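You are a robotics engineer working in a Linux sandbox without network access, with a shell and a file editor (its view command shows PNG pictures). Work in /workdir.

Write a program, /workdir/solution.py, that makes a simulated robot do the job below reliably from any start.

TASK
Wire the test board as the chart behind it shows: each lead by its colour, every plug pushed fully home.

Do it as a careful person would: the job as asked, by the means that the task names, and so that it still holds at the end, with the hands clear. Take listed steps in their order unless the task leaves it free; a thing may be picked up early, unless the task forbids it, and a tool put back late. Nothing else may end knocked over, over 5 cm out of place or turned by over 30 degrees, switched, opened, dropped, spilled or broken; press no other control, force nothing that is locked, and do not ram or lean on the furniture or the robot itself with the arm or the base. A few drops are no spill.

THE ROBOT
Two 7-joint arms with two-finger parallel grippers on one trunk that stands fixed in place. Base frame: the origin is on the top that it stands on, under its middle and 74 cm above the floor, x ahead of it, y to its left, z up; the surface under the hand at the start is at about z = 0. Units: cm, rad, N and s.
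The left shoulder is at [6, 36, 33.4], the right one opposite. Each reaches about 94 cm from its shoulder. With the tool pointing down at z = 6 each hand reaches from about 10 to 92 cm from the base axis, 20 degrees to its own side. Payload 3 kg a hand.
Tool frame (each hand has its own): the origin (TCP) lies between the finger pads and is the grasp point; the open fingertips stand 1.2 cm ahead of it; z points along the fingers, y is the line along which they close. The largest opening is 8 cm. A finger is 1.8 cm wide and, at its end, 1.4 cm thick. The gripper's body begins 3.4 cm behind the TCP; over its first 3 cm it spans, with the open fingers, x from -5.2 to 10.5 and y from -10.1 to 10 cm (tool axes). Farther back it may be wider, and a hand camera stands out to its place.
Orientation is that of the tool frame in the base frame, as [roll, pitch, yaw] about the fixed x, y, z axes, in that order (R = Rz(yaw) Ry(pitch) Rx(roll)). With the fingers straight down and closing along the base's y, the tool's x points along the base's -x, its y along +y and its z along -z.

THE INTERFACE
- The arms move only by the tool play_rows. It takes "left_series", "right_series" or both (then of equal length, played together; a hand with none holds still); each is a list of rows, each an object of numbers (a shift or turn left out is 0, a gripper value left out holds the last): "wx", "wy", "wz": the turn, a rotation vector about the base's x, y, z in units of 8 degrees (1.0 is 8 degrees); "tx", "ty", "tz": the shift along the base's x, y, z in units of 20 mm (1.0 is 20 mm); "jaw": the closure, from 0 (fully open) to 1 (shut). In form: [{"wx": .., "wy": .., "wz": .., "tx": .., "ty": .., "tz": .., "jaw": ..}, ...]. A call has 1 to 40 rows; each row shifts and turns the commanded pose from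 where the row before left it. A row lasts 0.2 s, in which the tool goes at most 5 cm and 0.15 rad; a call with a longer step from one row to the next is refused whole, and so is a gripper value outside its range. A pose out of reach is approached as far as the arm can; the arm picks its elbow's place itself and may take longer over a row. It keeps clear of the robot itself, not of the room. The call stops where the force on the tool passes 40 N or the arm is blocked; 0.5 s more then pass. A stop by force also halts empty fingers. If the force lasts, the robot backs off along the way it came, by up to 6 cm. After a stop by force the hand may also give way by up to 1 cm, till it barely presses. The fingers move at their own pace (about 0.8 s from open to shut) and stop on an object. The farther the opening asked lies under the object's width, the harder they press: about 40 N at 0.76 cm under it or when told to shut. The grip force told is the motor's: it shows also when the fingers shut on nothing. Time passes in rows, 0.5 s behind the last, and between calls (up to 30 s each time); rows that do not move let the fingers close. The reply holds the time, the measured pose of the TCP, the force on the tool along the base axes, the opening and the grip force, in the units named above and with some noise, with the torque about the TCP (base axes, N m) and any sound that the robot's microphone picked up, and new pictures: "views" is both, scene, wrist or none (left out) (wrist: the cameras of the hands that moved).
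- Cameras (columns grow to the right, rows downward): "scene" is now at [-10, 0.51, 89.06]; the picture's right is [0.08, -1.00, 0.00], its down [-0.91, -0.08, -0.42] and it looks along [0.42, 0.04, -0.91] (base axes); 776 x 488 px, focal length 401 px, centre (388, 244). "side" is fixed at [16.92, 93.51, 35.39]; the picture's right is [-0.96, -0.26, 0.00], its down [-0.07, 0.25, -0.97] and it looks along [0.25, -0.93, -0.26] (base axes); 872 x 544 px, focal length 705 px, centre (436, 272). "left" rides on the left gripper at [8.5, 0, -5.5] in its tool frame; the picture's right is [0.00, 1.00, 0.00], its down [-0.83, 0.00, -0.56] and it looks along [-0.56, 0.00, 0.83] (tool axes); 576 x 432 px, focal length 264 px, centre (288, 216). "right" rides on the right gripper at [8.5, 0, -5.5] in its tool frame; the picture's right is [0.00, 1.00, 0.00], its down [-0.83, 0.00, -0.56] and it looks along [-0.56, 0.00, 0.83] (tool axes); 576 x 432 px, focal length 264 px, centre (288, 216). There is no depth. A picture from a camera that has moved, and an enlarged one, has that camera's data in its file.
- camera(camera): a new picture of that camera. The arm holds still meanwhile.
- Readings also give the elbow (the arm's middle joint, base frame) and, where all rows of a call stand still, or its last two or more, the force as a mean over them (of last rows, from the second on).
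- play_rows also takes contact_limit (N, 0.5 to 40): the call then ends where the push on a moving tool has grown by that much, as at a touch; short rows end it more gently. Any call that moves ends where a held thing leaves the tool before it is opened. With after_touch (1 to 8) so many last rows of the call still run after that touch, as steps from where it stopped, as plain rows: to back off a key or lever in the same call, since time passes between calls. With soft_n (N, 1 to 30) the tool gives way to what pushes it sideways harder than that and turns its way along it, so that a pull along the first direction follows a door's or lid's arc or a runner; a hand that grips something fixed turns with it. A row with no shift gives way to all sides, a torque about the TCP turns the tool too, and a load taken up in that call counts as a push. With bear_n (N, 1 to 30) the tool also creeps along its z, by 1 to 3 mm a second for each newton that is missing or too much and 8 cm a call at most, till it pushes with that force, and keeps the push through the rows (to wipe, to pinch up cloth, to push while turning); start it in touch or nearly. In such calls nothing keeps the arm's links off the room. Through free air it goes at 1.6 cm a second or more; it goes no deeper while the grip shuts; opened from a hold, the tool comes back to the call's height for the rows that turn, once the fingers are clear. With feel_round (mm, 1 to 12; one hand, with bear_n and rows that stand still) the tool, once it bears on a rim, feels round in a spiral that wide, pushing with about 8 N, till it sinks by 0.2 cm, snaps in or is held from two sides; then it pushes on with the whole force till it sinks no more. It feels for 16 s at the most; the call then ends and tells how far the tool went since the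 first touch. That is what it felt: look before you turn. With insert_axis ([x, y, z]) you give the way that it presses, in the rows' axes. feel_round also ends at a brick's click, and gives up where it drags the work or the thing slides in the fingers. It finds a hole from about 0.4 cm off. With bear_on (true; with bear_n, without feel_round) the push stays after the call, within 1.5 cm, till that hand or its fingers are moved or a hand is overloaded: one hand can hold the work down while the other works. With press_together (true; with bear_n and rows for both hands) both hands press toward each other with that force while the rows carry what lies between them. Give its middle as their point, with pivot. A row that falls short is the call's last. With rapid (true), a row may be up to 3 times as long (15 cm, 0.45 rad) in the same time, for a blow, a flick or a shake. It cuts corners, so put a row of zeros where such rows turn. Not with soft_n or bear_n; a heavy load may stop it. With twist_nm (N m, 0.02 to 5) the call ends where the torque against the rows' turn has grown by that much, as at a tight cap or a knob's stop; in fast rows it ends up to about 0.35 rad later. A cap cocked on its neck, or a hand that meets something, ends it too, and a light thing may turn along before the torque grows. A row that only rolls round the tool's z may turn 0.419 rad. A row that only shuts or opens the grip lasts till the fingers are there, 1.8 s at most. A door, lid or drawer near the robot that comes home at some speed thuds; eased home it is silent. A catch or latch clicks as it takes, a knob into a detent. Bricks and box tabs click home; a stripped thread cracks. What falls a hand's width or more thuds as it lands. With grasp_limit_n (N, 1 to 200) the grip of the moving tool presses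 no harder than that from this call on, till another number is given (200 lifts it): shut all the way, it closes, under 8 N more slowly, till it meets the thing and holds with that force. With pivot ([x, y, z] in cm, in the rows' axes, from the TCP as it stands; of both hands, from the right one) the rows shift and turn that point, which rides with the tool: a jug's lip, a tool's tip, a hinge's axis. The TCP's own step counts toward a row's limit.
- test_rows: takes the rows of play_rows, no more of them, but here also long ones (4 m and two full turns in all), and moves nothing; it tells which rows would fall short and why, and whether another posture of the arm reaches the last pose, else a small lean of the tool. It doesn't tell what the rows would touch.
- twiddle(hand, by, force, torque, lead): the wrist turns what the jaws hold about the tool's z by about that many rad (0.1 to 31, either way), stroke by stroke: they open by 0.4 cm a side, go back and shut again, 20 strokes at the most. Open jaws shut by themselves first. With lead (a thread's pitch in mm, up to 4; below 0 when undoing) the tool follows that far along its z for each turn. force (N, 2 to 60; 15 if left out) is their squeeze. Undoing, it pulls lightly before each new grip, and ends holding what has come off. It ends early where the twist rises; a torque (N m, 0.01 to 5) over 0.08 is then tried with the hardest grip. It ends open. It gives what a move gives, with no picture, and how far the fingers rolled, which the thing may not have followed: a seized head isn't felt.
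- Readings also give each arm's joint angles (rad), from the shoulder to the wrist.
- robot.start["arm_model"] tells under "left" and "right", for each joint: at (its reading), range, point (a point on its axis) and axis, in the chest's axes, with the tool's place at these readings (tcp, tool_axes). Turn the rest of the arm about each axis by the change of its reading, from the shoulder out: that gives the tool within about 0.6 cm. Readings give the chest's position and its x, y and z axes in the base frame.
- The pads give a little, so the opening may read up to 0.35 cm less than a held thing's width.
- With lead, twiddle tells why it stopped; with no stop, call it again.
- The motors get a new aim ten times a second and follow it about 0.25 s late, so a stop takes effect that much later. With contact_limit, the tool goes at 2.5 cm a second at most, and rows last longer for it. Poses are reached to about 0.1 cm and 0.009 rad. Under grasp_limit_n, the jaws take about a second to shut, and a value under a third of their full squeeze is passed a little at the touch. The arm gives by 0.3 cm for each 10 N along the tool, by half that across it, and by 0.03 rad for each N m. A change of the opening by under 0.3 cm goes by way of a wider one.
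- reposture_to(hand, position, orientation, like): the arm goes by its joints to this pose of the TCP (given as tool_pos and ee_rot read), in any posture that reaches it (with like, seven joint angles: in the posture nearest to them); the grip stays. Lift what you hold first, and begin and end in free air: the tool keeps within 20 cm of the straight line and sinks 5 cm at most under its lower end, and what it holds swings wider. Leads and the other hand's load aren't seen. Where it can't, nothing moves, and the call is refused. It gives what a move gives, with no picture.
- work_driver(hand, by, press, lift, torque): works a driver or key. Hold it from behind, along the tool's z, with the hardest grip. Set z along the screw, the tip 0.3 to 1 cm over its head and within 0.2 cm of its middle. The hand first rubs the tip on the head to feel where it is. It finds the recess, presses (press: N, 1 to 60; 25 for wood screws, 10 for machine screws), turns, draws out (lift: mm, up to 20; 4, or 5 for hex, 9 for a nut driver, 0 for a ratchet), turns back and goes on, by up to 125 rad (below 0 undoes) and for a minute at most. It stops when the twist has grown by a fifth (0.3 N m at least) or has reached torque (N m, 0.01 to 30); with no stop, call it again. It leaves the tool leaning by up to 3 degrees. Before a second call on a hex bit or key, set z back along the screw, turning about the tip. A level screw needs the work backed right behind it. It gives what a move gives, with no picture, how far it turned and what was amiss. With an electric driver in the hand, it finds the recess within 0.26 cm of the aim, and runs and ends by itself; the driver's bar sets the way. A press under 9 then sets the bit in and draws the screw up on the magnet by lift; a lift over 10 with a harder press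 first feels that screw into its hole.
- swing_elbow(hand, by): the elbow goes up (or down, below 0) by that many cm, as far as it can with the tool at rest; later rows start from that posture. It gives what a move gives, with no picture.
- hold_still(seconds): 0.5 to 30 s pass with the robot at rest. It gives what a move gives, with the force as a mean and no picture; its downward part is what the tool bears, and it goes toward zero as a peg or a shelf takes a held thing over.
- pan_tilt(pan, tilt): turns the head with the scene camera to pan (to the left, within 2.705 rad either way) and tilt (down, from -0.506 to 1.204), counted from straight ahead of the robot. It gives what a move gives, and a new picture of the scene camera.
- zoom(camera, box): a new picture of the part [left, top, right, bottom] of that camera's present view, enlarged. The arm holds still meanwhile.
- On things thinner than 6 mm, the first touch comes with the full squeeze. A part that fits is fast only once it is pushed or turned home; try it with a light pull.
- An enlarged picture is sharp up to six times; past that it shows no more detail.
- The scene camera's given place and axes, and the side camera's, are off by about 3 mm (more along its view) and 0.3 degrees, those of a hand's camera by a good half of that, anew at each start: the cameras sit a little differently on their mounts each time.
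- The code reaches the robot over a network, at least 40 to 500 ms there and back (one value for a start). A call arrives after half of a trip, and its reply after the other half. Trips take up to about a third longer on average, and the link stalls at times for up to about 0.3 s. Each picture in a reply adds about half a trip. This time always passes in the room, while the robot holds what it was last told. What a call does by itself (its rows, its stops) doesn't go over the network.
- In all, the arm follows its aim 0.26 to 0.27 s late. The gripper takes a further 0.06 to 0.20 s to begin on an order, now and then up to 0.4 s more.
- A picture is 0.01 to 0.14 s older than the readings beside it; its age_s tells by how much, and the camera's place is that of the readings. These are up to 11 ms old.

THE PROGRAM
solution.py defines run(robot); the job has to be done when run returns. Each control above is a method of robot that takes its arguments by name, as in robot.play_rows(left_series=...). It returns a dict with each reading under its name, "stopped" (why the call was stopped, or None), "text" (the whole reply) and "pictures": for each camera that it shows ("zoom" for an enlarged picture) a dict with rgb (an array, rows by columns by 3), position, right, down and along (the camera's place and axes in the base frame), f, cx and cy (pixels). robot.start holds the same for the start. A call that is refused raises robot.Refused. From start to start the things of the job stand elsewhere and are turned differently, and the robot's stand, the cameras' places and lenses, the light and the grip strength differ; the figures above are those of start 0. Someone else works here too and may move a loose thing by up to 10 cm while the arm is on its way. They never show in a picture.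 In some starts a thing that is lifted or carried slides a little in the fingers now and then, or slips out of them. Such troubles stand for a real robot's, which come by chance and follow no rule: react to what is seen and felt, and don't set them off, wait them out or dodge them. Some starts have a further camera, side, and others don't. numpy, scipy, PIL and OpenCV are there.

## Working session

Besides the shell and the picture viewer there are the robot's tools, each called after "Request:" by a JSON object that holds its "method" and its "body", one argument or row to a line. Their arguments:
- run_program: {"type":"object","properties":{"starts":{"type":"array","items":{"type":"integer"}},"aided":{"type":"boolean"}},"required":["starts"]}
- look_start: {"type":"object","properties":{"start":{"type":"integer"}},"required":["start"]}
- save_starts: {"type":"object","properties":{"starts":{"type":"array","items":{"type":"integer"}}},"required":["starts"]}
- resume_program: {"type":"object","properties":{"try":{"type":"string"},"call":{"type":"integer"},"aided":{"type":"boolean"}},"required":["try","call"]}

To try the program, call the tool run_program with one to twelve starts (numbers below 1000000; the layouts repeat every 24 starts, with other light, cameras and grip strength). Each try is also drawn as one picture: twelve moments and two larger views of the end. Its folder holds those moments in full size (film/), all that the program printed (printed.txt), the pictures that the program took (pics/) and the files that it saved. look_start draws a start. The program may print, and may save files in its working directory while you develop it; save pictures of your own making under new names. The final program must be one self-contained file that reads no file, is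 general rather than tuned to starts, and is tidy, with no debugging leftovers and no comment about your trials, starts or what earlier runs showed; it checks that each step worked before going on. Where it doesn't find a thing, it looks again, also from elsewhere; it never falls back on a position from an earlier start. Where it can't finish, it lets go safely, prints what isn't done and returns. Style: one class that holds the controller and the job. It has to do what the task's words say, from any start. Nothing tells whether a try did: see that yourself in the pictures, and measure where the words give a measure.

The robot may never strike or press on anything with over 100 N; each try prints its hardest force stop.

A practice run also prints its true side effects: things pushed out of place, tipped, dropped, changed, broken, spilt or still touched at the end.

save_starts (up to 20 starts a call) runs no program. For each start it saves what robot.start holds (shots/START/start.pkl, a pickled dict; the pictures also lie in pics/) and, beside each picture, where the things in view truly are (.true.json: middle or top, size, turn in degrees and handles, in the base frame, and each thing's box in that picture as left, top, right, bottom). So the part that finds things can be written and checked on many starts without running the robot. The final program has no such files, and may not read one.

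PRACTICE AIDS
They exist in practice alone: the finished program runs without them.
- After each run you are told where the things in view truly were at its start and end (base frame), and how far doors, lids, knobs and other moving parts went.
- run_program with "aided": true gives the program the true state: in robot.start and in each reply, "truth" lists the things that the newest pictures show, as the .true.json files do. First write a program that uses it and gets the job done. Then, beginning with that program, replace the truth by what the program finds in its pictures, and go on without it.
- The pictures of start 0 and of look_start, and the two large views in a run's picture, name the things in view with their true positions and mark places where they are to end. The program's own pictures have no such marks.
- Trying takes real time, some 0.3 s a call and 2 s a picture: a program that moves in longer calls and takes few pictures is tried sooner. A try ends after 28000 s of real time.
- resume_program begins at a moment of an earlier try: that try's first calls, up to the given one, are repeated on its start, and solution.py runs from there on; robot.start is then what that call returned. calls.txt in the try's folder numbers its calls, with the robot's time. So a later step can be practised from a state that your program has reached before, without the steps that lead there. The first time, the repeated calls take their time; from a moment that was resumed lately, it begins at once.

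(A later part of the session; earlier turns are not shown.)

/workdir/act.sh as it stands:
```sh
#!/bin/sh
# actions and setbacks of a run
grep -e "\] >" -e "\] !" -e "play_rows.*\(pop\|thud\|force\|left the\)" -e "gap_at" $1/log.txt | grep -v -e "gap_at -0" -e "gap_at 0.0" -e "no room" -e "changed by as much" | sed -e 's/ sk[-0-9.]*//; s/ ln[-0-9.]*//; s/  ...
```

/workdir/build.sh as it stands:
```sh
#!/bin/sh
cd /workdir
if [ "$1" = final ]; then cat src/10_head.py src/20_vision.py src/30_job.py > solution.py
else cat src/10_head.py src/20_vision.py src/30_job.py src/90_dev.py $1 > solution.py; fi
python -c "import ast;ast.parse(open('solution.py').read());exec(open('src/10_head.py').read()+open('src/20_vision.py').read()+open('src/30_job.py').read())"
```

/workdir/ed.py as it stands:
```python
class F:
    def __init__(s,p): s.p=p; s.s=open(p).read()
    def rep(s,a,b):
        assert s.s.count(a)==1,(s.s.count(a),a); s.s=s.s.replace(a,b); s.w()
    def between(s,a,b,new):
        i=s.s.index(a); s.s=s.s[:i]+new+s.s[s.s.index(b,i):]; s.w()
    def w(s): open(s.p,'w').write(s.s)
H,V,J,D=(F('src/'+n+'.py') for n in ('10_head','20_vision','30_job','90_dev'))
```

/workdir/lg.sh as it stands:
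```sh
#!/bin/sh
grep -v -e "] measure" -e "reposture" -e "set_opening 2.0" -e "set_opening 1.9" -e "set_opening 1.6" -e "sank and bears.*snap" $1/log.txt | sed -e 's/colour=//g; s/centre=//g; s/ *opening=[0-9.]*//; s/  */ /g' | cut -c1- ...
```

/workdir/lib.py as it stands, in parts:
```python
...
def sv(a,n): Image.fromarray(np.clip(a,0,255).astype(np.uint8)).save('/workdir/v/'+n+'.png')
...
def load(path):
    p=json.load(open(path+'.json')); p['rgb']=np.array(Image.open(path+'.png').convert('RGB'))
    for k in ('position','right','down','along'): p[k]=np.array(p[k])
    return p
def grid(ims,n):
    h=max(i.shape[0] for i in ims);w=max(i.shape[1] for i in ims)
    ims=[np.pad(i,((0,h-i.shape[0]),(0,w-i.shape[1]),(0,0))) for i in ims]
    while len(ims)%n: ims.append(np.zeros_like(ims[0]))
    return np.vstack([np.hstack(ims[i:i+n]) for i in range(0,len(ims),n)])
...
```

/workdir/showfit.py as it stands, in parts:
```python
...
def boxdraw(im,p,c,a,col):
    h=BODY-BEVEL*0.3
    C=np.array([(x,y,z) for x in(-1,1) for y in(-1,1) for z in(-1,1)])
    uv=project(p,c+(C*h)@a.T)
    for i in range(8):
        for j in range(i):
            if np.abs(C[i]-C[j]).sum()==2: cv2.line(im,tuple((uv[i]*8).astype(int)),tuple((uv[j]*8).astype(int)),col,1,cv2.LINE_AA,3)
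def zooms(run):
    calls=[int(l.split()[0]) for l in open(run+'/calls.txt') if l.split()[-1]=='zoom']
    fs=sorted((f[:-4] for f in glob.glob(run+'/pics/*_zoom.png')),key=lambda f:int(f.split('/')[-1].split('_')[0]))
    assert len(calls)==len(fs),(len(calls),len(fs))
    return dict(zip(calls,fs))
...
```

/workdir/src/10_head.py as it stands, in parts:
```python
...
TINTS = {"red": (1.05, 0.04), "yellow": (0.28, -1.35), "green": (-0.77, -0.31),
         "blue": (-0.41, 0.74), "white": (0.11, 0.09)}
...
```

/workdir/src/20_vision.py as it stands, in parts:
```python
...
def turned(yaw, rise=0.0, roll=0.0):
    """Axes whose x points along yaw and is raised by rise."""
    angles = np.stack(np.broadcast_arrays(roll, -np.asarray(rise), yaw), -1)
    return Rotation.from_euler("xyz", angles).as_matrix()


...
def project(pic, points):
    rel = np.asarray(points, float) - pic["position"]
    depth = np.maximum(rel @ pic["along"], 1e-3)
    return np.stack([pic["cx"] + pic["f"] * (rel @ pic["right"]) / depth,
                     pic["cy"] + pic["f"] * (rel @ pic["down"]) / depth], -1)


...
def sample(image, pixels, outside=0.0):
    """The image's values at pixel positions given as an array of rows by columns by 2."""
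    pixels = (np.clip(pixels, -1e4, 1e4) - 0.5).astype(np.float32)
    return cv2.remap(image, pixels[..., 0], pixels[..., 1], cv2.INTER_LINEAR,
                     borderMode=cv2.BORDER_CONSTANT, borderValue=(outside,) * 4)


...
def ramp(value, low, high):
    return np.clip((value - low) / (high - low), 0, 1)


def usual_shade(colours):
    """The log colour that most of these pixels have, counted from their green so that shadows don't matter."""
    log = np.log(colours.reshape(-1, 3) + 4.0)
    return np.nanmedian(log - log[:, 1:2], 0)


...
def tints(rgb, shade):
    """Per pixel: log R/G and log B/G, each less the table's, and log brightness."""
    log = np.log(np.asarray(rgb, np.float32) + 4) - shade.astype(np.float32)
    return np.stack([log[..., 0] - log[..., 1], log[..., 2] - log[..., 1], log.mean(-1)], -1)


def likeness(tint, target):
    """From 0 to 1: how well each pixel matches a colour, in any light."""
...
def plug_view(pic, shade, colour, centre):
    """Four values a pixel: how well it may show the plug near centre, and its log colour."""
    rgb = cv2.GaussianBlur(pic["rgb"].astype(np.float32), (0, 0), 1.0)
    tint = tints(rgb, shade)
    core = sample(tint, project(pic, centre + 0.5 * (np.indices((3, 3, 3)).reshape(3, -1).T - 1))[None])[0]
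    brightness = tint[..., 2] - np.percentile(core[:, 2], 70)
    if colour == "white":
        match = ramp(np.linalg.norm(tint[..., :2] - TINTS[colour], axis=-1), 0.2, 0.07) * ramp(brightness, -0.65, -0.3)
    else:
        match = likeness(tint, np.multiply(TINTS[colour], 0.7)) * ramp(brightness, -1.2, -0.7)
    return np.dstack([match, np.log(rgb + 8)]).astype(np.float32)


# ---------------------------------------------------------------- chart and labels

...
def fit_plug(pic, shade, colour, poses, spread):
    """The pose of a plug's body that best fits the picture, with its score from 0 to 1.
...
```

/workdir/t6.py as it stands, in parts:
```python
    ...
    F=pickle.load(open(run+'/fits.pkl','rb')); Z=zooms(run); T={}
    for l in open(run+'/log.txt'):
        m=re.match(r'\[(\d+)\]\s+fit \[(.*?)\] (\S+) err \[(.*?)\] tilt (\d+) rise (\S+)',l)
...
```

View /workdir/runs/024_start98/film.png

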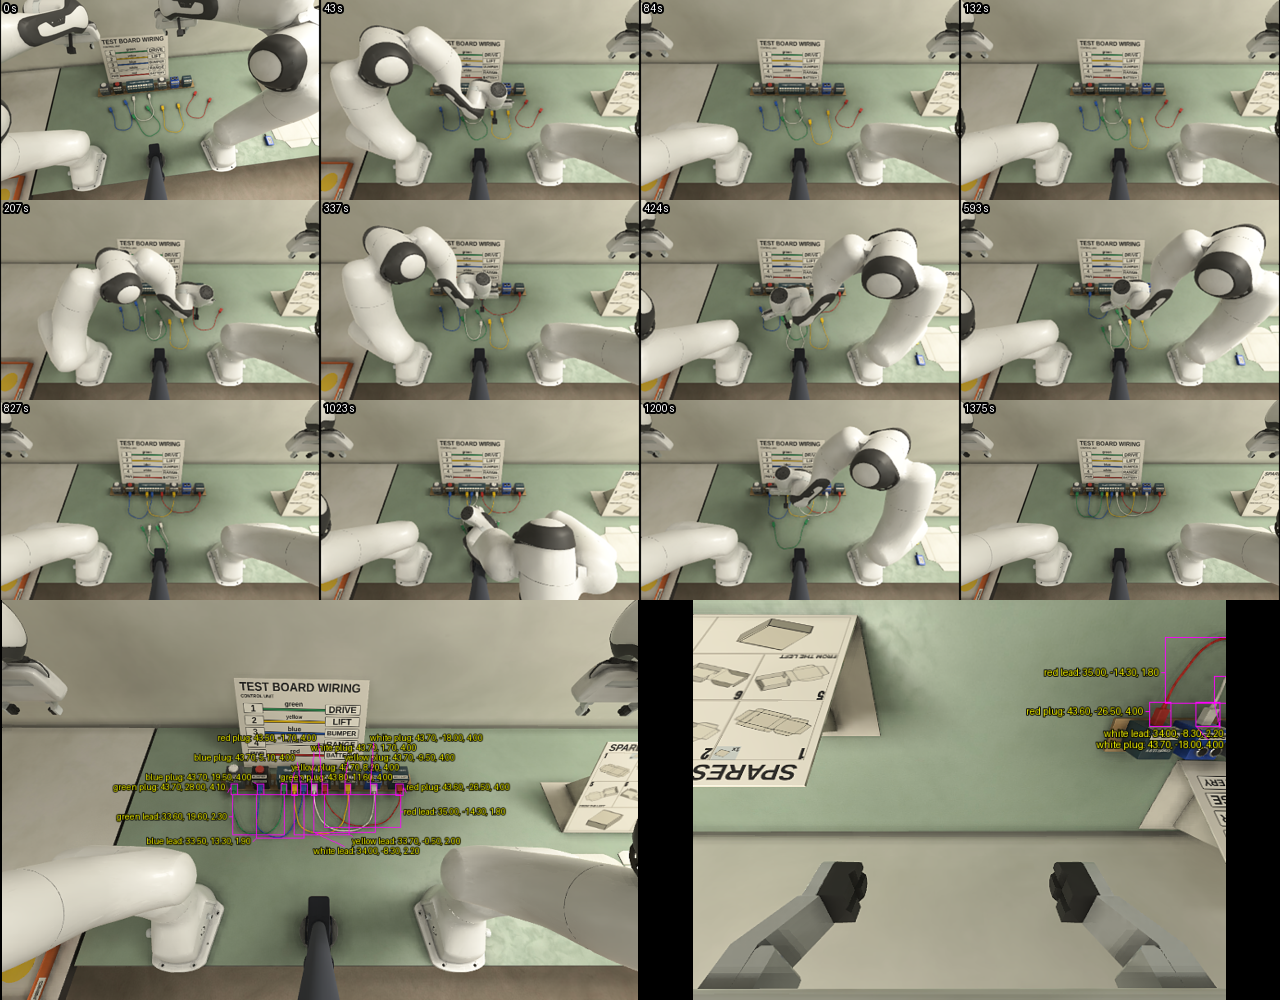

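```bash
cd /workdir && ./act.sh runs/024_start98 && ./lg.sh runs/024_start98 | grep -B9 -A2 "slipped" | cut -c1-150; ./lg.sh runs/024_start106 | grep -B7 -A2 "slipped" | cut -c1-150
```

```text
[17]yL(31,-8) l 9.2>(25,-6) [33]yR(31,-18) l 8.1>(26,-14) [49]wR(41,-0) l 6.4>(23,-0) [66]rL(39,-31) l 2.3>(37,-21) [82]WrR(33,-40) l 1.9 [107]WrL(37,-21) l -7.7 [132]wL(41,10) r 9.1>(25,6) [149]gL(27,11) r 9.2>(20,10) [165]WbR(38,16) r 0.0 [190]WbL(35,25) r -8.0 [215]gR(32,1) r 20.9>(20,1) [232]WyR(26,-14) l 5.0 [244] play_rows left [25.89, -14.36, 15.23] [0.2, 0.2, 0.1]  [244] !yellow plugipped out of the fingers [248]WyL(25,-6) l 4.7 [273]WyR(30,-14) r 0.9 g6.7 [299]WwL(21,6) r 10.4 g2.0 [322]gR(24,2) l -1.7>(23,-11) [347]WwR(23,-5) l -5.8 [355] !white plug is no longer where it was [362]WwR(23,-5) r -2.7 [388]gR(23,-11) l 6.7>(25,-5) [404]gL(22,10) r 4.7>(23,16) [421]WgR(25,-5) l 0.0 [433] play_rows left [24.32, -4.76, 6.03] [-0.2, -0.3, -0.4] [433] !green plugipped out of the fingers [437]WgR(25,-4) r 2.8 [463]WgL(25,17) r -8.0 [484]check () 
[215] > shift gR(32,1) r 20.9 ->(20,1) sk0.00 ln0.21 bk0.35 sl1.5 cl0.30 g0.0
[218] fit [ 0.1 -0.06 0.02] 0.85 
[223] play_rows right [20.22, 1.06, 2.54] [0.9, 0.8, 1.4] 1.61 the force on the tool changed by as much as was asked; the c 
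[224] set_opening 3.22
[226] set_opening 5.70
[231] plugs y(25,-6,5) y(26,-14,6) g(21,10,28) g(21,1,18) w(21,6,1) w(23,-1,16)
[232] > wire yR(26,-14) l 5.0 sk0.00 ln0.21 bk0.35 sl1.5 cl0.30 g0.0
[240] fit [0.05 0.04 0.04] 0.93 
[244] play_rows left [25.89, -14.36, 15.23] [0.2, 0.2, 0.1] 0.02 the held thing left the tool; the commanded pose is now the thud 
[244] ! the yellow plug slipped out of the fingers
[247] plugs y(25,-6,3) y(29,-15,15) g(21,10,28) g(21,1,18) w(21,6,1) w(23,-1,16)
[248] > wire yL(25,-6) l 4.7 sk0.00 ln0.21 bk0.35 sl1.5 cl0.30 g0.0
--
[404] > shift gL(22,10) r 4.7 ->(23,16) sk0.00 ln0.21 bk0.35 sl1.5 cl0.30 g0.0
[407] fit [ 0.12 -0.13 -0.01] 0.85 
[412] play_rows right [23.13, 16.03, 1.94] [0.0, -1.0, 0.4] 1.63 the force on the tool changed by as much as was asked; the c 
[413] set_opening 3.20
[415] set_opening 5.74
[420] plugs g(24,16,13) g(25,-5,-35)
[421] > wire gR(25,-5) l 0.0 sk0.00 ln0.21 bk0.35 sl1.5 cl0.30 g0.0
[429] fit [-0.06 -0.01 -0.02] 0.83 
[433] play_rows left [24.32, -4.76, 6.03] [-0.2, -0.3, -0.4] 0.02 the held thing left the tool; the commanded pose is now the 
[433] ! the green plug slipped out of the fingers
[436] plugs g(24,16,15) g(25,-4,-30)
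[437] > wire gR(25,-4) r 2.8 sk0.00 ln0.21 bk0.35 sl1.5 cl0.30 g0.0
[112] set_opening 5.70
[116] plugs r(31,-16,-0) r(31,-27,-2) y(41,-9,-4) y(40,-19,-7|r17) b(38,44,1) b(30,29,-29) w(27,5,2) w(31,-6,-11)
[117] right hand would fall short: row 2, 5, 6 (row 2: the arm would meet the other arm; short by 2.4 cm and 0.017 rad; another posture of the arm rea
[118] right hand would fall short: row 2 (row 2: the arm would meet the other arm; short by 2.4 cm and 0.017 rad; another posture of the arm reaches t
[119] > wire bR(30,29) r 0.9 sk0.15 ln0.21 bk0.35 sl1.5 cl0.30 g0.2
[127] fit [-0.01 0.23 0. ] 0.86 
[131] play_rows right [29.47, 29.26, 12.66] [1.2, 0.5, -0.7] 0.0 the held thing left the tool; the commanded pose is now the 
[131] ! the blue plug slipped out of the fingers
[134] plugs r(31,-16,-0) r(31,-27,-2) y(41,-9,-4) y(40,-19,-7|r17) b(38,44,2) b(31,28,-29) w(27,5,2) w(31,-6,-10)
[135] > shift rL(31,-16) l 5.2 ->(21,-19) sk0.00 ln0.21 bk0.35 sl1.5 cl0.55 g0.7
```

```bash
cd /workdir && ./lg.sh runs/024_start98 | sed -n '/^\[346\]/,/^\[372\]/p' | cut -c1-150; cat showf.py | head -20; python showf.py runs/024_start98:355 runs/024_start98:370
```

```text
[346] left hand would fall short: row 8, 9, 10 (row 8: joint 1, 2 at its end (1 is at the shoulder); short by 9.9 cm and 0.489 rad; another posture of
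[347] > wire wR(23,-5) l -5.8 sk-0.30 ln0.21 bk0.35 sl1.5 cl0.30 g0.7
[355] fit [ 0.63 -0.42 -0.05] 0.40 
[355] ! the white plug is no longer where it was
[359] plugs g(21,10,29) g(23,-11,-21) w(23,-5,-73)
[360] right hand would fall short: row 2 (row 2: the arm would meet the robot's body; short by 6.0 cm and 0.105 rad; another posture of the arm reache
[361] right hand would fall short: row 2 (row 2: the arm would meet the robot's body; short by 6.0 cm and 0.105 rad; another posture of the arm reache
[362] > wire wR(23,-5) r -2.7 sk0.00 ln0.42 bk0.35 sl1.5 cl0.30 g0.5
[370] fit [1.03 0.08 0.02] 0.43 
[375] fit [ 0. -0.1 -0.05 0.07] 0.84 
[380] set_opening 3.00
[382] set_opening 5.51
[387] plugs g(22,10,29) g(23,-11,-21)
[388] > shift gR(23,-11) l 6.7 ->(25,-5) sk0.00 ln0.21 bk0.35 sl1.5 cl0.30 g0.0
[391] fit [ 0.02 -0. -0. ] 0.83 
[397] set_opening 3.19
[399] set_opening 5.74
[403] plugs g(22,10,29) g(25,-5,-1)
[404] > shift gL(22,10) r 4.7 ->(23,16) sk0.00 ln0.21 bk0.35 sl1.5 cl0.30 g0.0
[407] fit [ 0.12 -0.13 -0.01] 0.85 
[412] play_rows right [23.13, 16.03, 1.94] [0.0, -1.0, 0.4] 1.63 the force on the tool changed by as much as was asked; the c 
[413] set_opening 3.20
[415] set_opening 5.74
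[420] plugs g(24,16,13) g(25,-5,-35)
[421] > wire gR(25,-5) l 0.0 sk0.00 ln0.21 bk0.35 sl1.5 cl0.30 g0.0
[429] fit [-0.06 -0.01 -0.02] 0.83 
[433] play_rows left [24.32, -4.76, 6.03] [-0.2, -0.3, -0.4] 0.02 the held thing left the tool; the commanded pose is now the 
[433] ! the green plug slipped out of the fingers
[436] plugs g(24,16,15) g(25,-4,-30)
[437] > wire gR(25,-4) r 2.8 sk0.00 ln0.21 bk0.35 sl1.5 cl0.30 g0.0
[445] fit [ 0.01 0.13 -0. ] 0.81 
[450] fit [ 0.18 -0.1 0. 0.01] 0.87 
[455] set_opening 2.99
[457] set_opening 5.50
[462] plugs g(25,17,65)
[463] > wire gL(25,17) r -8.0 sk0.00 ln0.21 bk0.35 sl1.5 cl0.30 g0.0
[471] fit [ 0.01 -0.25 0. ] 0.84 
[476] fit [ 0.21 -0.1 -0.04 0.02] 0.88 
[481] set_opening 3.03
[483] set_opening 5.54
[484] > check ()
[487] fit [-0.01 -0.08 0. ] 0.91 
[487] gap_at 0.01
[489] fit [-0.08 -0.17 0. ] 0.81 
[489] gap_at 0.08
[491] fit [ 0.06 0. -0. ] 0.90 
[491] gap_at -0.06
[494] fit [ 0.1 0.01 -0. ] 0.91 
[494] gap_at -0.10
[496] fit [0.09 0.01 0. ] 0.91 
[496] gap_at -0.09
[498] fit [ 0.07 0.02 -0. ] 0.91 
[498] gap_at -0.07
[500] fit [-0.09 0.13 -0. ] 0.83 
[500] gap_at 0.09
[502] fit [0.04 0.03 0. ] 0.89 
[502] gap_at -0.04
[504] fit [0.01 0. 0. ] 0.92 
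[504] gap_at -0.01
[506] fit [-0.07 0.02 -0. ] 0.89 
[506] gap_at 0.07
[507] end 1375.3 ['r', 'r', 'r', 'l', 'r', 'r', 'l', 'r', 'r', 'l']
# python showf.py run:call ... (fit pictures with match view)
from showfit import *
ims=[]
for a in sys.argv[1:]:
    run,c=a.split(':'); run='runs/'+run
    f=[f for f in pickle.load(open(run+'/fits.pkl','rb')) if f['call']==int(c)][0]; p=load(zooms(run)[int(c)]); im=p['rgb'].copy()
    boxdraw(im,p,f['centre'],f['axes'],(255,0,255)); cv2.putText(im,f"{a[4:]} {f['score']:.2f}",(5,25),0,.8,(255,255,0),2)
    ims+=[im,np.dstack([plug_view(p,f['shade'],f['colour'],f['centre0'])[...,0]*255]*3).astype(np.uint8)]
sv(cv2.resize(grid(ims,6),None,fx=.5,fy=.5,interpolation=cv2.INTER_AREA),'a')Traceback (most recent call last):
  File "/workdir/showf.py", line 6, in <module>
    f=[f for f in pickle.load(open(run+'/fits.pkl','rb')) if f['call']==int(c)][0]; p=load(zooms(run)[int(c)]); im=p['rgb'].copy()
                              ~~~~^^^^^^^^^^^^^^^^^^^^^^
FileNotFoundError: [Errno 2] No such file or directory: 'runs/runs/024_start98/fits.pkl'
```

```bash
cd /workdir && python showf.py 024_start98:355 024_start98:370 024_start98:375
```

```text
(no output)
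```

View /workdir/v/a.png

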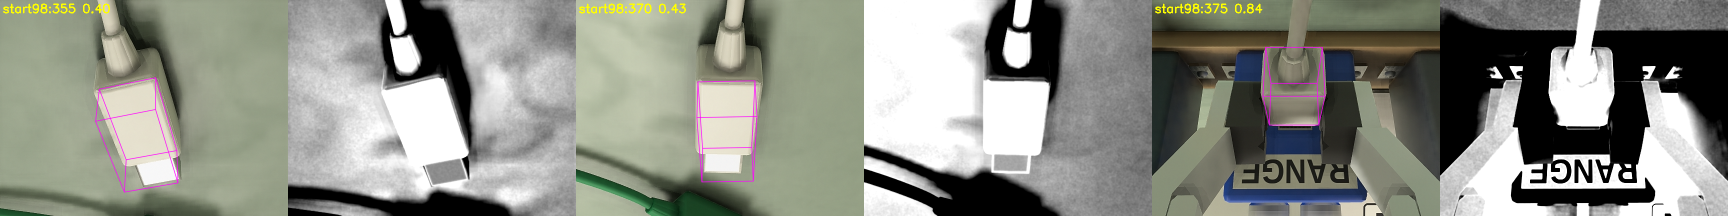

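```bash
cd /workdir && cat refit.py showfit.py | head -70; python - <<'EOF'
import glob,pickle,numpy as np,collections
S=collections.defaultdict(list)
for r in sorted(glob.glob('/workdir/runs/02[0-4]_*')):
    try: F=pickle.load(open(r+'/fits.pkl','rb'))
    except Exception as e: continue
    for f in F: S[f['kind'],f['colour']].append((f['score'],r[-12:],f['call']))
for k,v in sorted(S.items()):
    v.sort(); print(k,len(v),np.round(np.percentile([x[0] for x in v],[0,5,25,50]),2),[(x[1][-6:],x[2]) for x in v[:4] if x[0]<0.55])
EOF
```

```text
from showfit import *
np.set_printoptions(precision=2,suppress=True,linewidth=200)
def refit(f,off=None):
    c,a=f['centre0'],f['axes0']
    if off is not None: c=c+a@off[:3];a=a@turned(0.0,off[3])
    if f['kind']=='find_in_hand':
        return fit_plug(f['pic'],f['shade'],f['colour'],lambda v:(c+v[:,:3]@a.T,a@turned(0.0,v[:,3])),(0.2,0.2,0.2,0.07))
if __name__=='__main__':
    import time
    for f in getfits(sys.argv[1],'find_in_hand'):
        t=time.time();r=refit(f);print(f['call'],f['colour'],r.values,round(r.score,2),round(time.time()-t,2))
from lib import *
exec(open('src/10_head.py').read()+open('src/20_vision.py').read())
def boxdraw(im,p,c,a,col):
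    h=BODY-BEVEL*0.3
    C=np.array([(x,y,z) for x in(-1,1) for y in(-1,1) for z in(-1,1)])
    uv=project(p,c+(C*h)@a.T)
    for i in range(8):
        for j in range(i):
            if np.abs(C[i]-C[j]).sum()==2: cv2.line(im,tuple((uv[i]*8).astype(int)),tuple((uv[j]*8).astype(int)),col,1,cv2.LINE_AA,3)
def zooms(run):
    calls=[int(l.split()[0]) for l in open(run+'/calls.txt') if l.split()[-1]=='zoom']
    fs=sorted((f[:-4] for f in glob.glob(run+'/pics/*_zoom.png')),key=lambda f:int(f.split('/')[-1].split('_')[0]))
    assert len(calls)==len(fs),(len(calls),len(fs))
    return dict(zip(calls,fs))
def getfits(run,kind=None):
    F=pickle.load(open(run+'/fits.pkl','rb'))
    Z=zooms(run)
    F=[f for f in F if not kind or f['kind']==kind]
    for f in F:
        f['pic']=load(Z[f['call']]); f['run']=run
    return [f for f in F if not kind or f['kind']==kind]
if __name__=='__main__':
    ims=[]
    for f in getfits(sys.argv[1],sys.argv[2]):
        if len(sys.argv)>3 and str(f['call']) not in sys.argv[3:]: continue
        p=f['pic'];im=p['rgb'].copy()
        boxdraw(im,p,f['centre'],f['axes'],(255,0,255))
        cv2.putText(im,f"{f['call']} {f['score']:.2f}",(5,20),0,.7,(255,255,0),2)
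        m=np.dstack([plug_view(p,f['shade'],f['colour'],f['centre0'])[...,0]*255]*3).astype(np.uint8)
        ims+=[im,m]
    g=grid(ims,4)
    sv(cv2.resize(g,None,fx=.8,fy=.8,interpolation=cv2.INTER_AREA),'a')
('find_in_hand', 'blue') 66 [0.72 0.8  0.87 0.88] []
('find_in_hand', 'green') 66 [0.68 0.82 0.87 0.88] []
('find_in_hand', 'red') 63 [0.66 0.74 0.82 0.85] []
('find_in_hand', 'white') 67 [0.61 0.71 0.78 0.82] []
('find_in_hand', 'yellow') 72 [0.75 0.78 0.88 0.9 ] []
('gap_at', 'blue') 80 [0.76 0.84 0.87 0.89] []
('gap_at', 'green') 75 [0.05 0.83 0.9  0.9 ] [('tart87', 627), ('tart87', 631), ('tart87', 629)]
('gap_at', 'red') 78 [0.79 0.87 0.89 0.89] []
('gap_at', 'white') 83 [0.15 0.31 0.89 0.9 ] [('tart52', 504), ('tart52', 502), ('tart52', 506), ('tart52', 514)]
('gap_at', 'yellow') 79 [0.06 0.76 0.9  0.91] [('tart70', 381), ('tart70', 385), ('tart70', 383)]
('refine', 'blue') 93 [0.58 0.84 0.87 0.88] []
('refine', 'green') 111 [0.58 0.8  0.83 0.84] []
('refine', 'red') 77 [0.83 0.86 0.88 0.89] []
('refine', 'white') 100 [0.4  0.5  0.78 0.87] [('tart98', 355), ('tart98', 370), ('tart70', 363), ('tart39', 286)]
('refine', 'yellow') 160 [0.34 0.41 0.81 0.91] [('tart87', 485), ('tart87', 527), ('tart87', 478), ('tart87', 492)]
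```

```bash
cd /workdir && cat > wfit.py <<'EOF'
# white table fits: cached set
from showfit import *
import os,re
def collect():
    out=[]
    for r in sorted(glob.glob('runs/01[6-9]_*')+glob.glob('runs/02*_*')):
        try: F=pickle.load(open(r+'/fits.pkl','rb')); Z=zooms(r)
        except Exception as e: continue
        L={}
        for l in open(r+'/log.txt'):
            m=re.match(r'\[(\d+)\]\s+fit .* err \[(.*?)\] tilt (\S+)',l)
            if m: L[int(m[1])]=(np.array(m[2].split(),float),m[3])
        for f in F:
            if f['call'] in Z and 'shade' in f:
                f['file']=Z[f['call']]; f['run']=r
                if f['call'] in L: f['true']=f['centre']-L[f['call']][0]; f['tilt']=L[f['call']][1]
                out.append(f)
    return out
if __name__=='__main__':
    A=collect(); pickle.dump(A,open('allfits.pkl','wb'))
    W=sorted((f for f in A if f['kind']=='refine' and f['colour']=='white' and f['run']>'runs/021'),key=lambda f:f['score'])
    print(len(A),len(W),[round(f['score'],2) for f in W[:24]])
    ims=[]
    for f in W[2:14]:
        p=load(f['file']); im=p['rgb'].copy(); boxdraw(im,p,f['centre'],f['axes'],(255,0,255)); cv2.putText(im,f"{f['run'][5:]}:{f['call']} {f['score']:.2f}",(5,25),0,.8,(255,255,0),2)
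        ims+=[im,np.dstack([plug_view(p,f['shade'],f['colour'],f['centre0'])[...,0]*255]*3).astype(np.uint8)]
    sv(cv2.resize(grid(ims,6),None,fx=.45,fy=.45,interpolation=cv2.INTER_AREA),'a')
EOF
python wfit.py
```

```text
2444 88 [0.4, 0.43, 0.45, 0.48, 0.48, 0.5, 0.54, 0.59, 0.65, 0.68, 0.68, 0.69, 0.7, 0.71, 0.72, 0.73, 0.74, 0.74, 0.74, 0.74, 0.76, 0.76, 0.76, 0.77]
```

View /workdir/v/a.png

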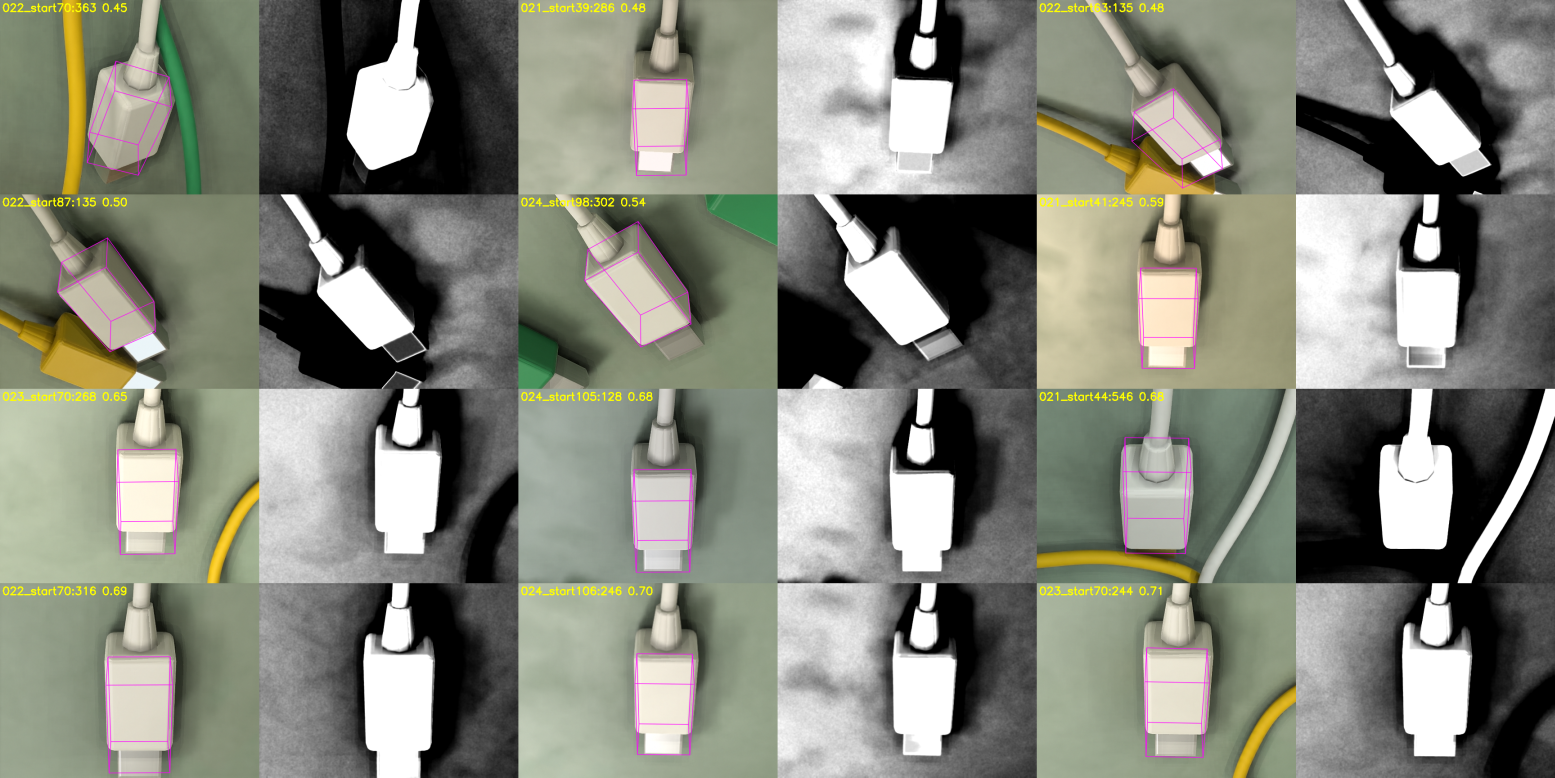

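```bash
cd /workdir && nproc && cat > wfit2.py <<'EOF'
from showfit import *
import showfit
from multiprocessing import Pool
np.set_printoptions(precision=2,suppress=True,linewidth=200)
A=pickle.load(open('allfits.pkl','rb'))
old=showfit.plug_view
def mk(lo,hi,b0,b1,least):
    def pv(pic,shade,colour,centre):
        rgb = cv2.GaussianBlur(pic["rgb"].astype(np.float32), (0, 0), 1.0)
        tint = tints(rgb, shade)
        core = sample(tint, project(pic, centre + 0.5 * (np.indices((3, 3, 3)).reshape(3, -1).T - 1))[None])[0]
        brightness = tint[..., 2] - np.percentile(core[:, 2], 70)
        way=np.array(TINTS['white'])/np.hypot(*TINTS['white'])
        c=np.clip(np.percentile(core[:,:2]@way,70),least,0.2)
        match=ramp(tint[...,:2]@way,lo*c,hi*c)*ramp(np.linalg.norm(tint[..., :2] - TINTS[colour], axis=-1), 0.22, 0.12)*ramp(brightness,b0,b1)
        return np.dstack([match, np.log(rgb + 8)]).astype(np.float32)
    return pv
VAR={'old':None,'a':mk(.25,.6,-1.1,-.8,.07),'b':mk(.3,.7,-.9,-.6,.07),'c':mk(.15,.5,-1.1,-.8,.07)}
def one(a):
    k,i=a; f=A[i]; p=load(f['file']); cv2.setNumThreads(1)
    showfit.plug_view=VAR[k] or old
    sh=f['shade'] if k=='old' else usual_shade(p['rgb'][::4,::4])
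    c,ax=f['centre0'],f['axes0']; yaw=np.arctan2(ax[1,0],ax[0,0])
    r=showfit.fit_plug(p,sh,'white',lambda v:(c+v[:,:2]@ax.T[:2],turned(yaw+v[:,2])),(.5,.5,.08))
    e=(r.centre-f['true'])@ax if 'true' in f else np.full(3,np.nan)
    return r.score,e[0],e[1],r.values[0]
if __name__=='__main__':
    I=[i for i,f in enumerate(A) if f['kind']=='refine' and f['colour']=='white' and f['run']>'runs/020_z']
    with Pool(4) as P:
        for k in sys.argv[1:]:
            R=np.array(P.map(one,[(k,i) for i in I]))
            print(k,len(R),'score',np.percentile(R[:,0],[0,3,10,25,50]),'along',np.nanpercentile(R[:,1],[0,5,25,50,75,95,100]),'side',np.nanpercentile(abs(R[:,2]),[50,95,100]),[(A[I[j]]['run'][5:],A[I[j]]['call']) for j in np.argsort(R[:,0])[:3]])
EOF
time OMP_NUM_THREADS=1 python wfit2.py old a b c
```

```text
2
old 88 score [0.4  0.47 0.67 0.76 0.87] along [-0.22 -0.19 -0.11  0.02  0.33  1.1   1.28] side [0.08 0.21 0.78] [('024_start98', 355), ('024_start98', 370), ('022_start70', 363)]
a 88 score [0.46 0.51 0.71 0.8  0.86] along [-0.38 -0.2  -0.11  0.01  0.25  1.06  1.31] side [0.07 0.2  0.76] [('022_start63', 135), ('022_start70', 363), ('024_start98', 370)]
b 88 score [0.47 0.52 0.72 0.77 0.85] along [-0.37 -0.19 -0.11  0.01  0.31  1.07  1.29] side [0.07 0.2  0.78] [('022_start87', 135), ('022_start63', 135), ('022_start70', 363)]
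c 88 score [0.44 0.51 0.71 0.83 0.86] along [-0.38 -0.21 -0.12 -0.    0.17  0.85  1.18] side [0.07 0.19 0.3 ] [('022_start63', 135), ('024_start98', 370), ('022_start70', 363)]
real	1m33.321s
user	2m57.364s
sys	0m5.470s
```

```bash
cd /workdir && cat > wfit3.py <<'EOF'
from wfit2 import *
k=sys.argv[1]; ims=[]
for r,c in [('024_start98',355),('024_start98',370),('021_start39',286),('022_start63',135),('021_start41',245),('023_start70',268),('024_start105',128),('022_start70',316),('024_start106',246)]:
    i=[i for i,f in enumerate(A) if f['run'].endswith(r) and f['call']==c][0]; f=A[i]; p=load(f['file'])
    s=one((k,i)); im=p['rgb'].copy(); sh=usual_shade(p['rgb'][::4,::4])
    t=tints(cv2.GaussianBlur(p['rgb'].astype(np.float32),(0,0),1.5),sh)
    ch=np.clip(128+np.dstack([t[...,0]*700,0*t[...,0],t[...,1]*700]),0,255).astype(np.uint8)
    cv2.putText(ch,f"{s[0]:.2f} {s[3]:.2f}",(5,35),0,1.2,(255,255,0),2)
    ims+=[ch,np.dstack([VAR[k](p,sh,'white',f['centre0'])[...,0]*255]*3).astype(np.uint8)]
sv(cv2.resize(grid(ims,6),None,fx=.4,fy=.4,interpolation=cv2.INTER_AREA),'a')
EOF
python wfit3.py c
```

```text
(no output)
```

View /workdir/v/a.png

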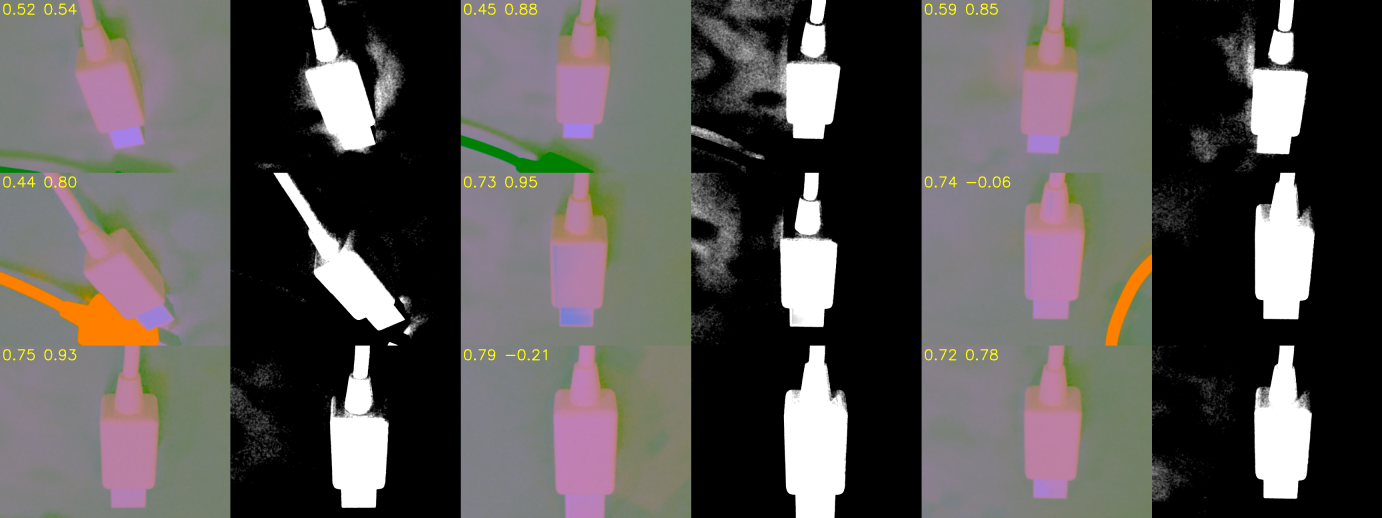

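```bash
cd /workdir && python - <<'EOF'
s=open('wfit2.py').read()
s=s.replace("VAR={","""def mk2(lo,hi,b0,b1,g0,g1):
    def pv(pic,shade,colour,centre):
        rgb = cv2.GaussianBlur(pic["rgb"].astype(np.float32), (0, 0), 1.0)
        tint = tints(rgb, shade)
        core = sample(tint, project(pic, centre + 0.5 * (np.indices((3, 3, 3)).reshape(3, -1).T - 1))[None])[0]
        brightness = tint[..., 2] - np.percentile(core[:, 2], 70)
        match=ramp(tint[...,0],lo,hi)*ramp(np.linalg.norm(tint[..., :2] - TINTS[colour], axis=-1), g0, g1)*ramp(brightness,b0,b1)
        return np.dstack([match, np.log(rgb + 8)]).astype(np.float32)
    return pv
VAR={'d':mk2(.025,.065,-1.2,-.7,.4,.25),'e':mk2(.035,.075,-1.2,-.7,.4,.25),'hd':mk2(.025,.065,-1.2,-.7,.4,.25),'he':mk2(.035,.075,-1.2,-.7,.4,.25),""")
s=s.replace("if k=='old' else","if k=='old' or k[0]=='h' else")
open('wfit2.py','w').write(s)
EOF
OMP_NUM_THREADS=1 python wfit2.py d e hd he
```

```text
d 88 score [0.48 0.61 0.76 0.83 0.86] along [-0.38 -0.21 -0.12 -0.    0.16  0.4   0.97] side [0.07 0.2  0.3 ] [('024_start98', 355), ('022_start70', 363), ('021_start39', 286)]
e 88 score [0.48 0.54 0.72 0.83 0.86] along [-0.38 -0.21 -0.12  0.    0.16  0.44  1.11] side [0.08 0.19 0.3 ] [('024_start98', 355), ('022_start70', 363), ('024_start98', 370)]
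hd 88 score [0.42 0.5  0.79 0.83 0.86] along [-0.38 -0.21 -0.12 -0.    0.16  0.42  0.98] side [0.07 0.19 0.3 ] [('024_start98', 370), ('024_start98', 355), ('022_start70', 363)]
he 88 score [0.46 0.53 0.78 0.83 0.86] along [-0.38 -0.21 -0.12 -0.    0.16  0.42  0.97] side [0.07 0.19 0.3 ] [('024_start98', 355), ('024_start98', 370), ('022_start70', 363)]
```

```bash
cd /workdir && sed -i "s/^VAR={/VAR={'f':mk2(.02,.055,-1.8,-1.3,.45,.3),'g':mk2(.025,.065,-1.8,-1.3,.45,.3),/" wfit2.py && OMP_NUM_THREADS=1 python wfit2.py f g && python wfit3.py g
```

```text
f 88 score [0.47 0.6  0.79 0.83 0.85] along [-0.39 -0.22 -0.12 -0.    0.15  0.4   0.97] side [0.07 0.2  0.31] [('024_start98', 355), ('022_start70', 363), ('021_start39', 286)]
g 88 score [0.48 0.6  0.77 0.83 0.86] along [-0.39 -0.21 -0.12 -0.    0.15  0.41  0.97] side [0.08 0.2  0.31] [('024_start98', 355), ('022_start70', 363), ('021_start39', 286)]
```

View /workdir/v/a.png

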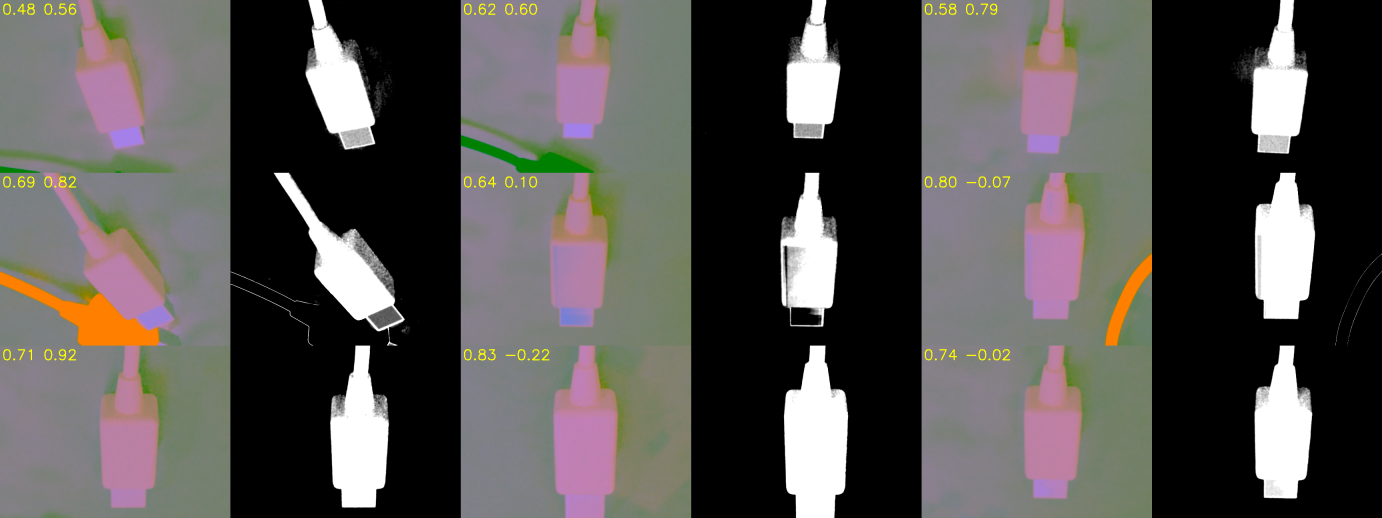

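```bash
cd /workdir && cat > wfit4.py <<'EOF'
from wfit2 import *
VAR['m']=mk2(.025,.065,-.65,-.3,.3,.15); VAR['n']=mk2(.025,.065,-.9,-.5,.3,.15)
def two(a):
    k,i=a; f=A[i]; p=load(f['file']); cv2.setNumThreads(1)
    showfit.plug_view=VAR[k] or old
    c,ax=f['centre0'],f['axes0']
    if f['kind']=='gap_at': r=showfit.fit_plug(p,f['shade'],'white',lambda v:(c+v@ax.T,np.repeat(ax[None],len(v),0)),(.5,.08,.01))
    else: r=showfit.fit_plug(p,f['shade'],'white',lambda v:(c+v[:,:3]@ax.T,ax@turned(0.,v[:,3])),(0.35, 0.2, 0.3, 0.18))
    e=(r.centre-f['true'])@ax if 'true' in f else np.full(3,np.nan)
    return r.score,*e
if __name__=='__main__':
  with Pool(2) as P:
    for kind in ('find_in_hand','gap_at'):
        I=[i for i,f in enumerate(A) if f['kind']==kind and f['colour']=='white' and f['run']>'runs/020_z']
        for k in sys.argv[1:]:
            R=np.array(P.map(two,[(k,i) for i in I]))
            print(kind,k,len(R),'score',np.percentile(R[:,0],[0,3,10,50]),*[np.nanpercentile(R[:,j],[0,5,50,95,100]) for j in (1,2,3)])
EOF
OMP_NUM_THREADS=1 python wfit4.py old hd m
```

```text
find_in_hand old 57 score [0.61 0.69 0.77 0.82] [-0.27 -0.1   0.16  0.45  0.91] [-0.18 -0.15 -0.01  0.16  0.32] [-0.54 -0.34 -0.04  0.3   0.34]
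find_in_hand hd 57 score [0.68 0.72 0.76 0.83] [-0.19 -0.16  0.1   0.45  0.59] [-0.18 -0.14 -0.01  0.17  0.31] [-0.37 -0.26  0.    0.32  0.4 ]
find_in_hand m 57 score [0.61 0.74 0.79 0.83] [-0.09 -0.04  0.18  0.51  1.08] [-0.18 -0.15 -0.01  0.16  0.32] [-0.53 -0.33 -0.04  0.31  0.35]
gap_at old 69 score [0.69 0.81 0.86 0.91] [-0.27 -0.25 -0.1   0.36  0.45] [-0.19 -0.14 -0.03  0.16  0.3 ] [-0.32 -0.3   0.09  0.37  0.41]
gap_at hd 69 score [0.78 0.8  0.86 0.9 ] [-0.27 -0.25 -0.1   0.35  0.46] [-0.19 -0.14 -0.03  0.16  0.3 ] [-0.32 -0.3   0.09  0.37  0.41]
gap_at m 69 score [0.69 0.81 0.85 0.91] [-0.27 -0.25 -0.1   0.36  0.45] [-0.19 -0.14 -0.03  0.15  0.3 ] [-0.32 -0.3   0.09  0.37  0.41]
```

```bash
cd /workdir && cat > /tmp/e3.py <<'EOF'
from ed import *
V.between('''    if colour == "white":
        match = ramp(np.linalg''','''# ---------------------------------------------------------------- chart''','''    if colour == "white":
        match = ramp(tint[..., 0], 0.025, 0.065) * ramp(np.linalg.norm(tint[..., :2] - TINTS[colour], axis=-1), 0.4, 0.25)
    else:
        match = likeness(tint, np.multiply(TINTS[colour], 0.7))
    return np.dstack([match * ramp(brightness, -1.2, -0.7), np.log(rgb + 8)]).astype(np.float32)


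''')
V.rep('''        match = ramp(tint[..., 0], 0.025, 0.065) * ramp(np.linalg.norm(tint[..., :2] - TINTS[colour], axis=-1), 0.4, 0.25)
''','''        apart = np.linalg.norm(tint[..., :2] - TINTS[colour], axis=-1)
        match = ramp(tint[..., 0], 0.025, 0.065) * ramp(apart, 0.4, 0.25)
''')
EOF
PYTHONPATH=. python /tmp/e3.py && ./build.sh && cat > wfit5.py <<'EOF'
from wfit2 import *
def three(a):
    i,off=a; f=A[i]; p=load(f['file']); cv2.setNumThreads(1)
    c,ax=f['centre0'],f['axes0']; c=c+ax@np.array(off); yaw=np.arctan2(ax[1,0],ax[0,0])
    if f['kind']=='gap_at': r=showfit.fit_plug(p,f['shade'],'white',lambda v:(c+v@ax.T,np.repeat(ax[None],len(v),0)),(.5,.08,.01))
    else: r=showfit.fit_plug(p,f['shade'],'white',lambda v:(c+v[:,:2]@ax.T[:2],turned(yaw+v[:,2])),(.5,.5,.08))
    return r.score*(np.linalg.norm(r.values[:2])<1.6)
if __name__=='__main__':
  with Pool(2) as P:
    new=[(i,f) for i,f in enumerate(A) if f['run']>'runs/020_z']
    print('other plug on table',np.percentile(P.map(three,[(i,(0,0,0)) for i,f in new if f['kind']=='refine' and f['colour']!='white'][::8]),[50,90,100]))
    print('bare table',np.percentile(P.map(three,[(i,(0,3.2,0)) for i,f in new if f['kind']=='refine' and f['colour']!='white'][::8]),[50,90,100]))
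    print('empty socket',[round(x,2) for x in P.map(three,[(i,(0,0,0)) for i,f in new if f['kind']=='gap_at' and f['score']<.3])])
EOF
OMP_NUM_THREADS=1 python wfit5.py
```

```text
other plug on table [0.18 0.25 0.3 ]
bare table [0.04 0.12 0.49]
empty socket [np.float64(0.07), np.float64(0.1), np.float64(0.18), np.float64(0.09), np.float64(0.09), np.float64(0.22)]
```

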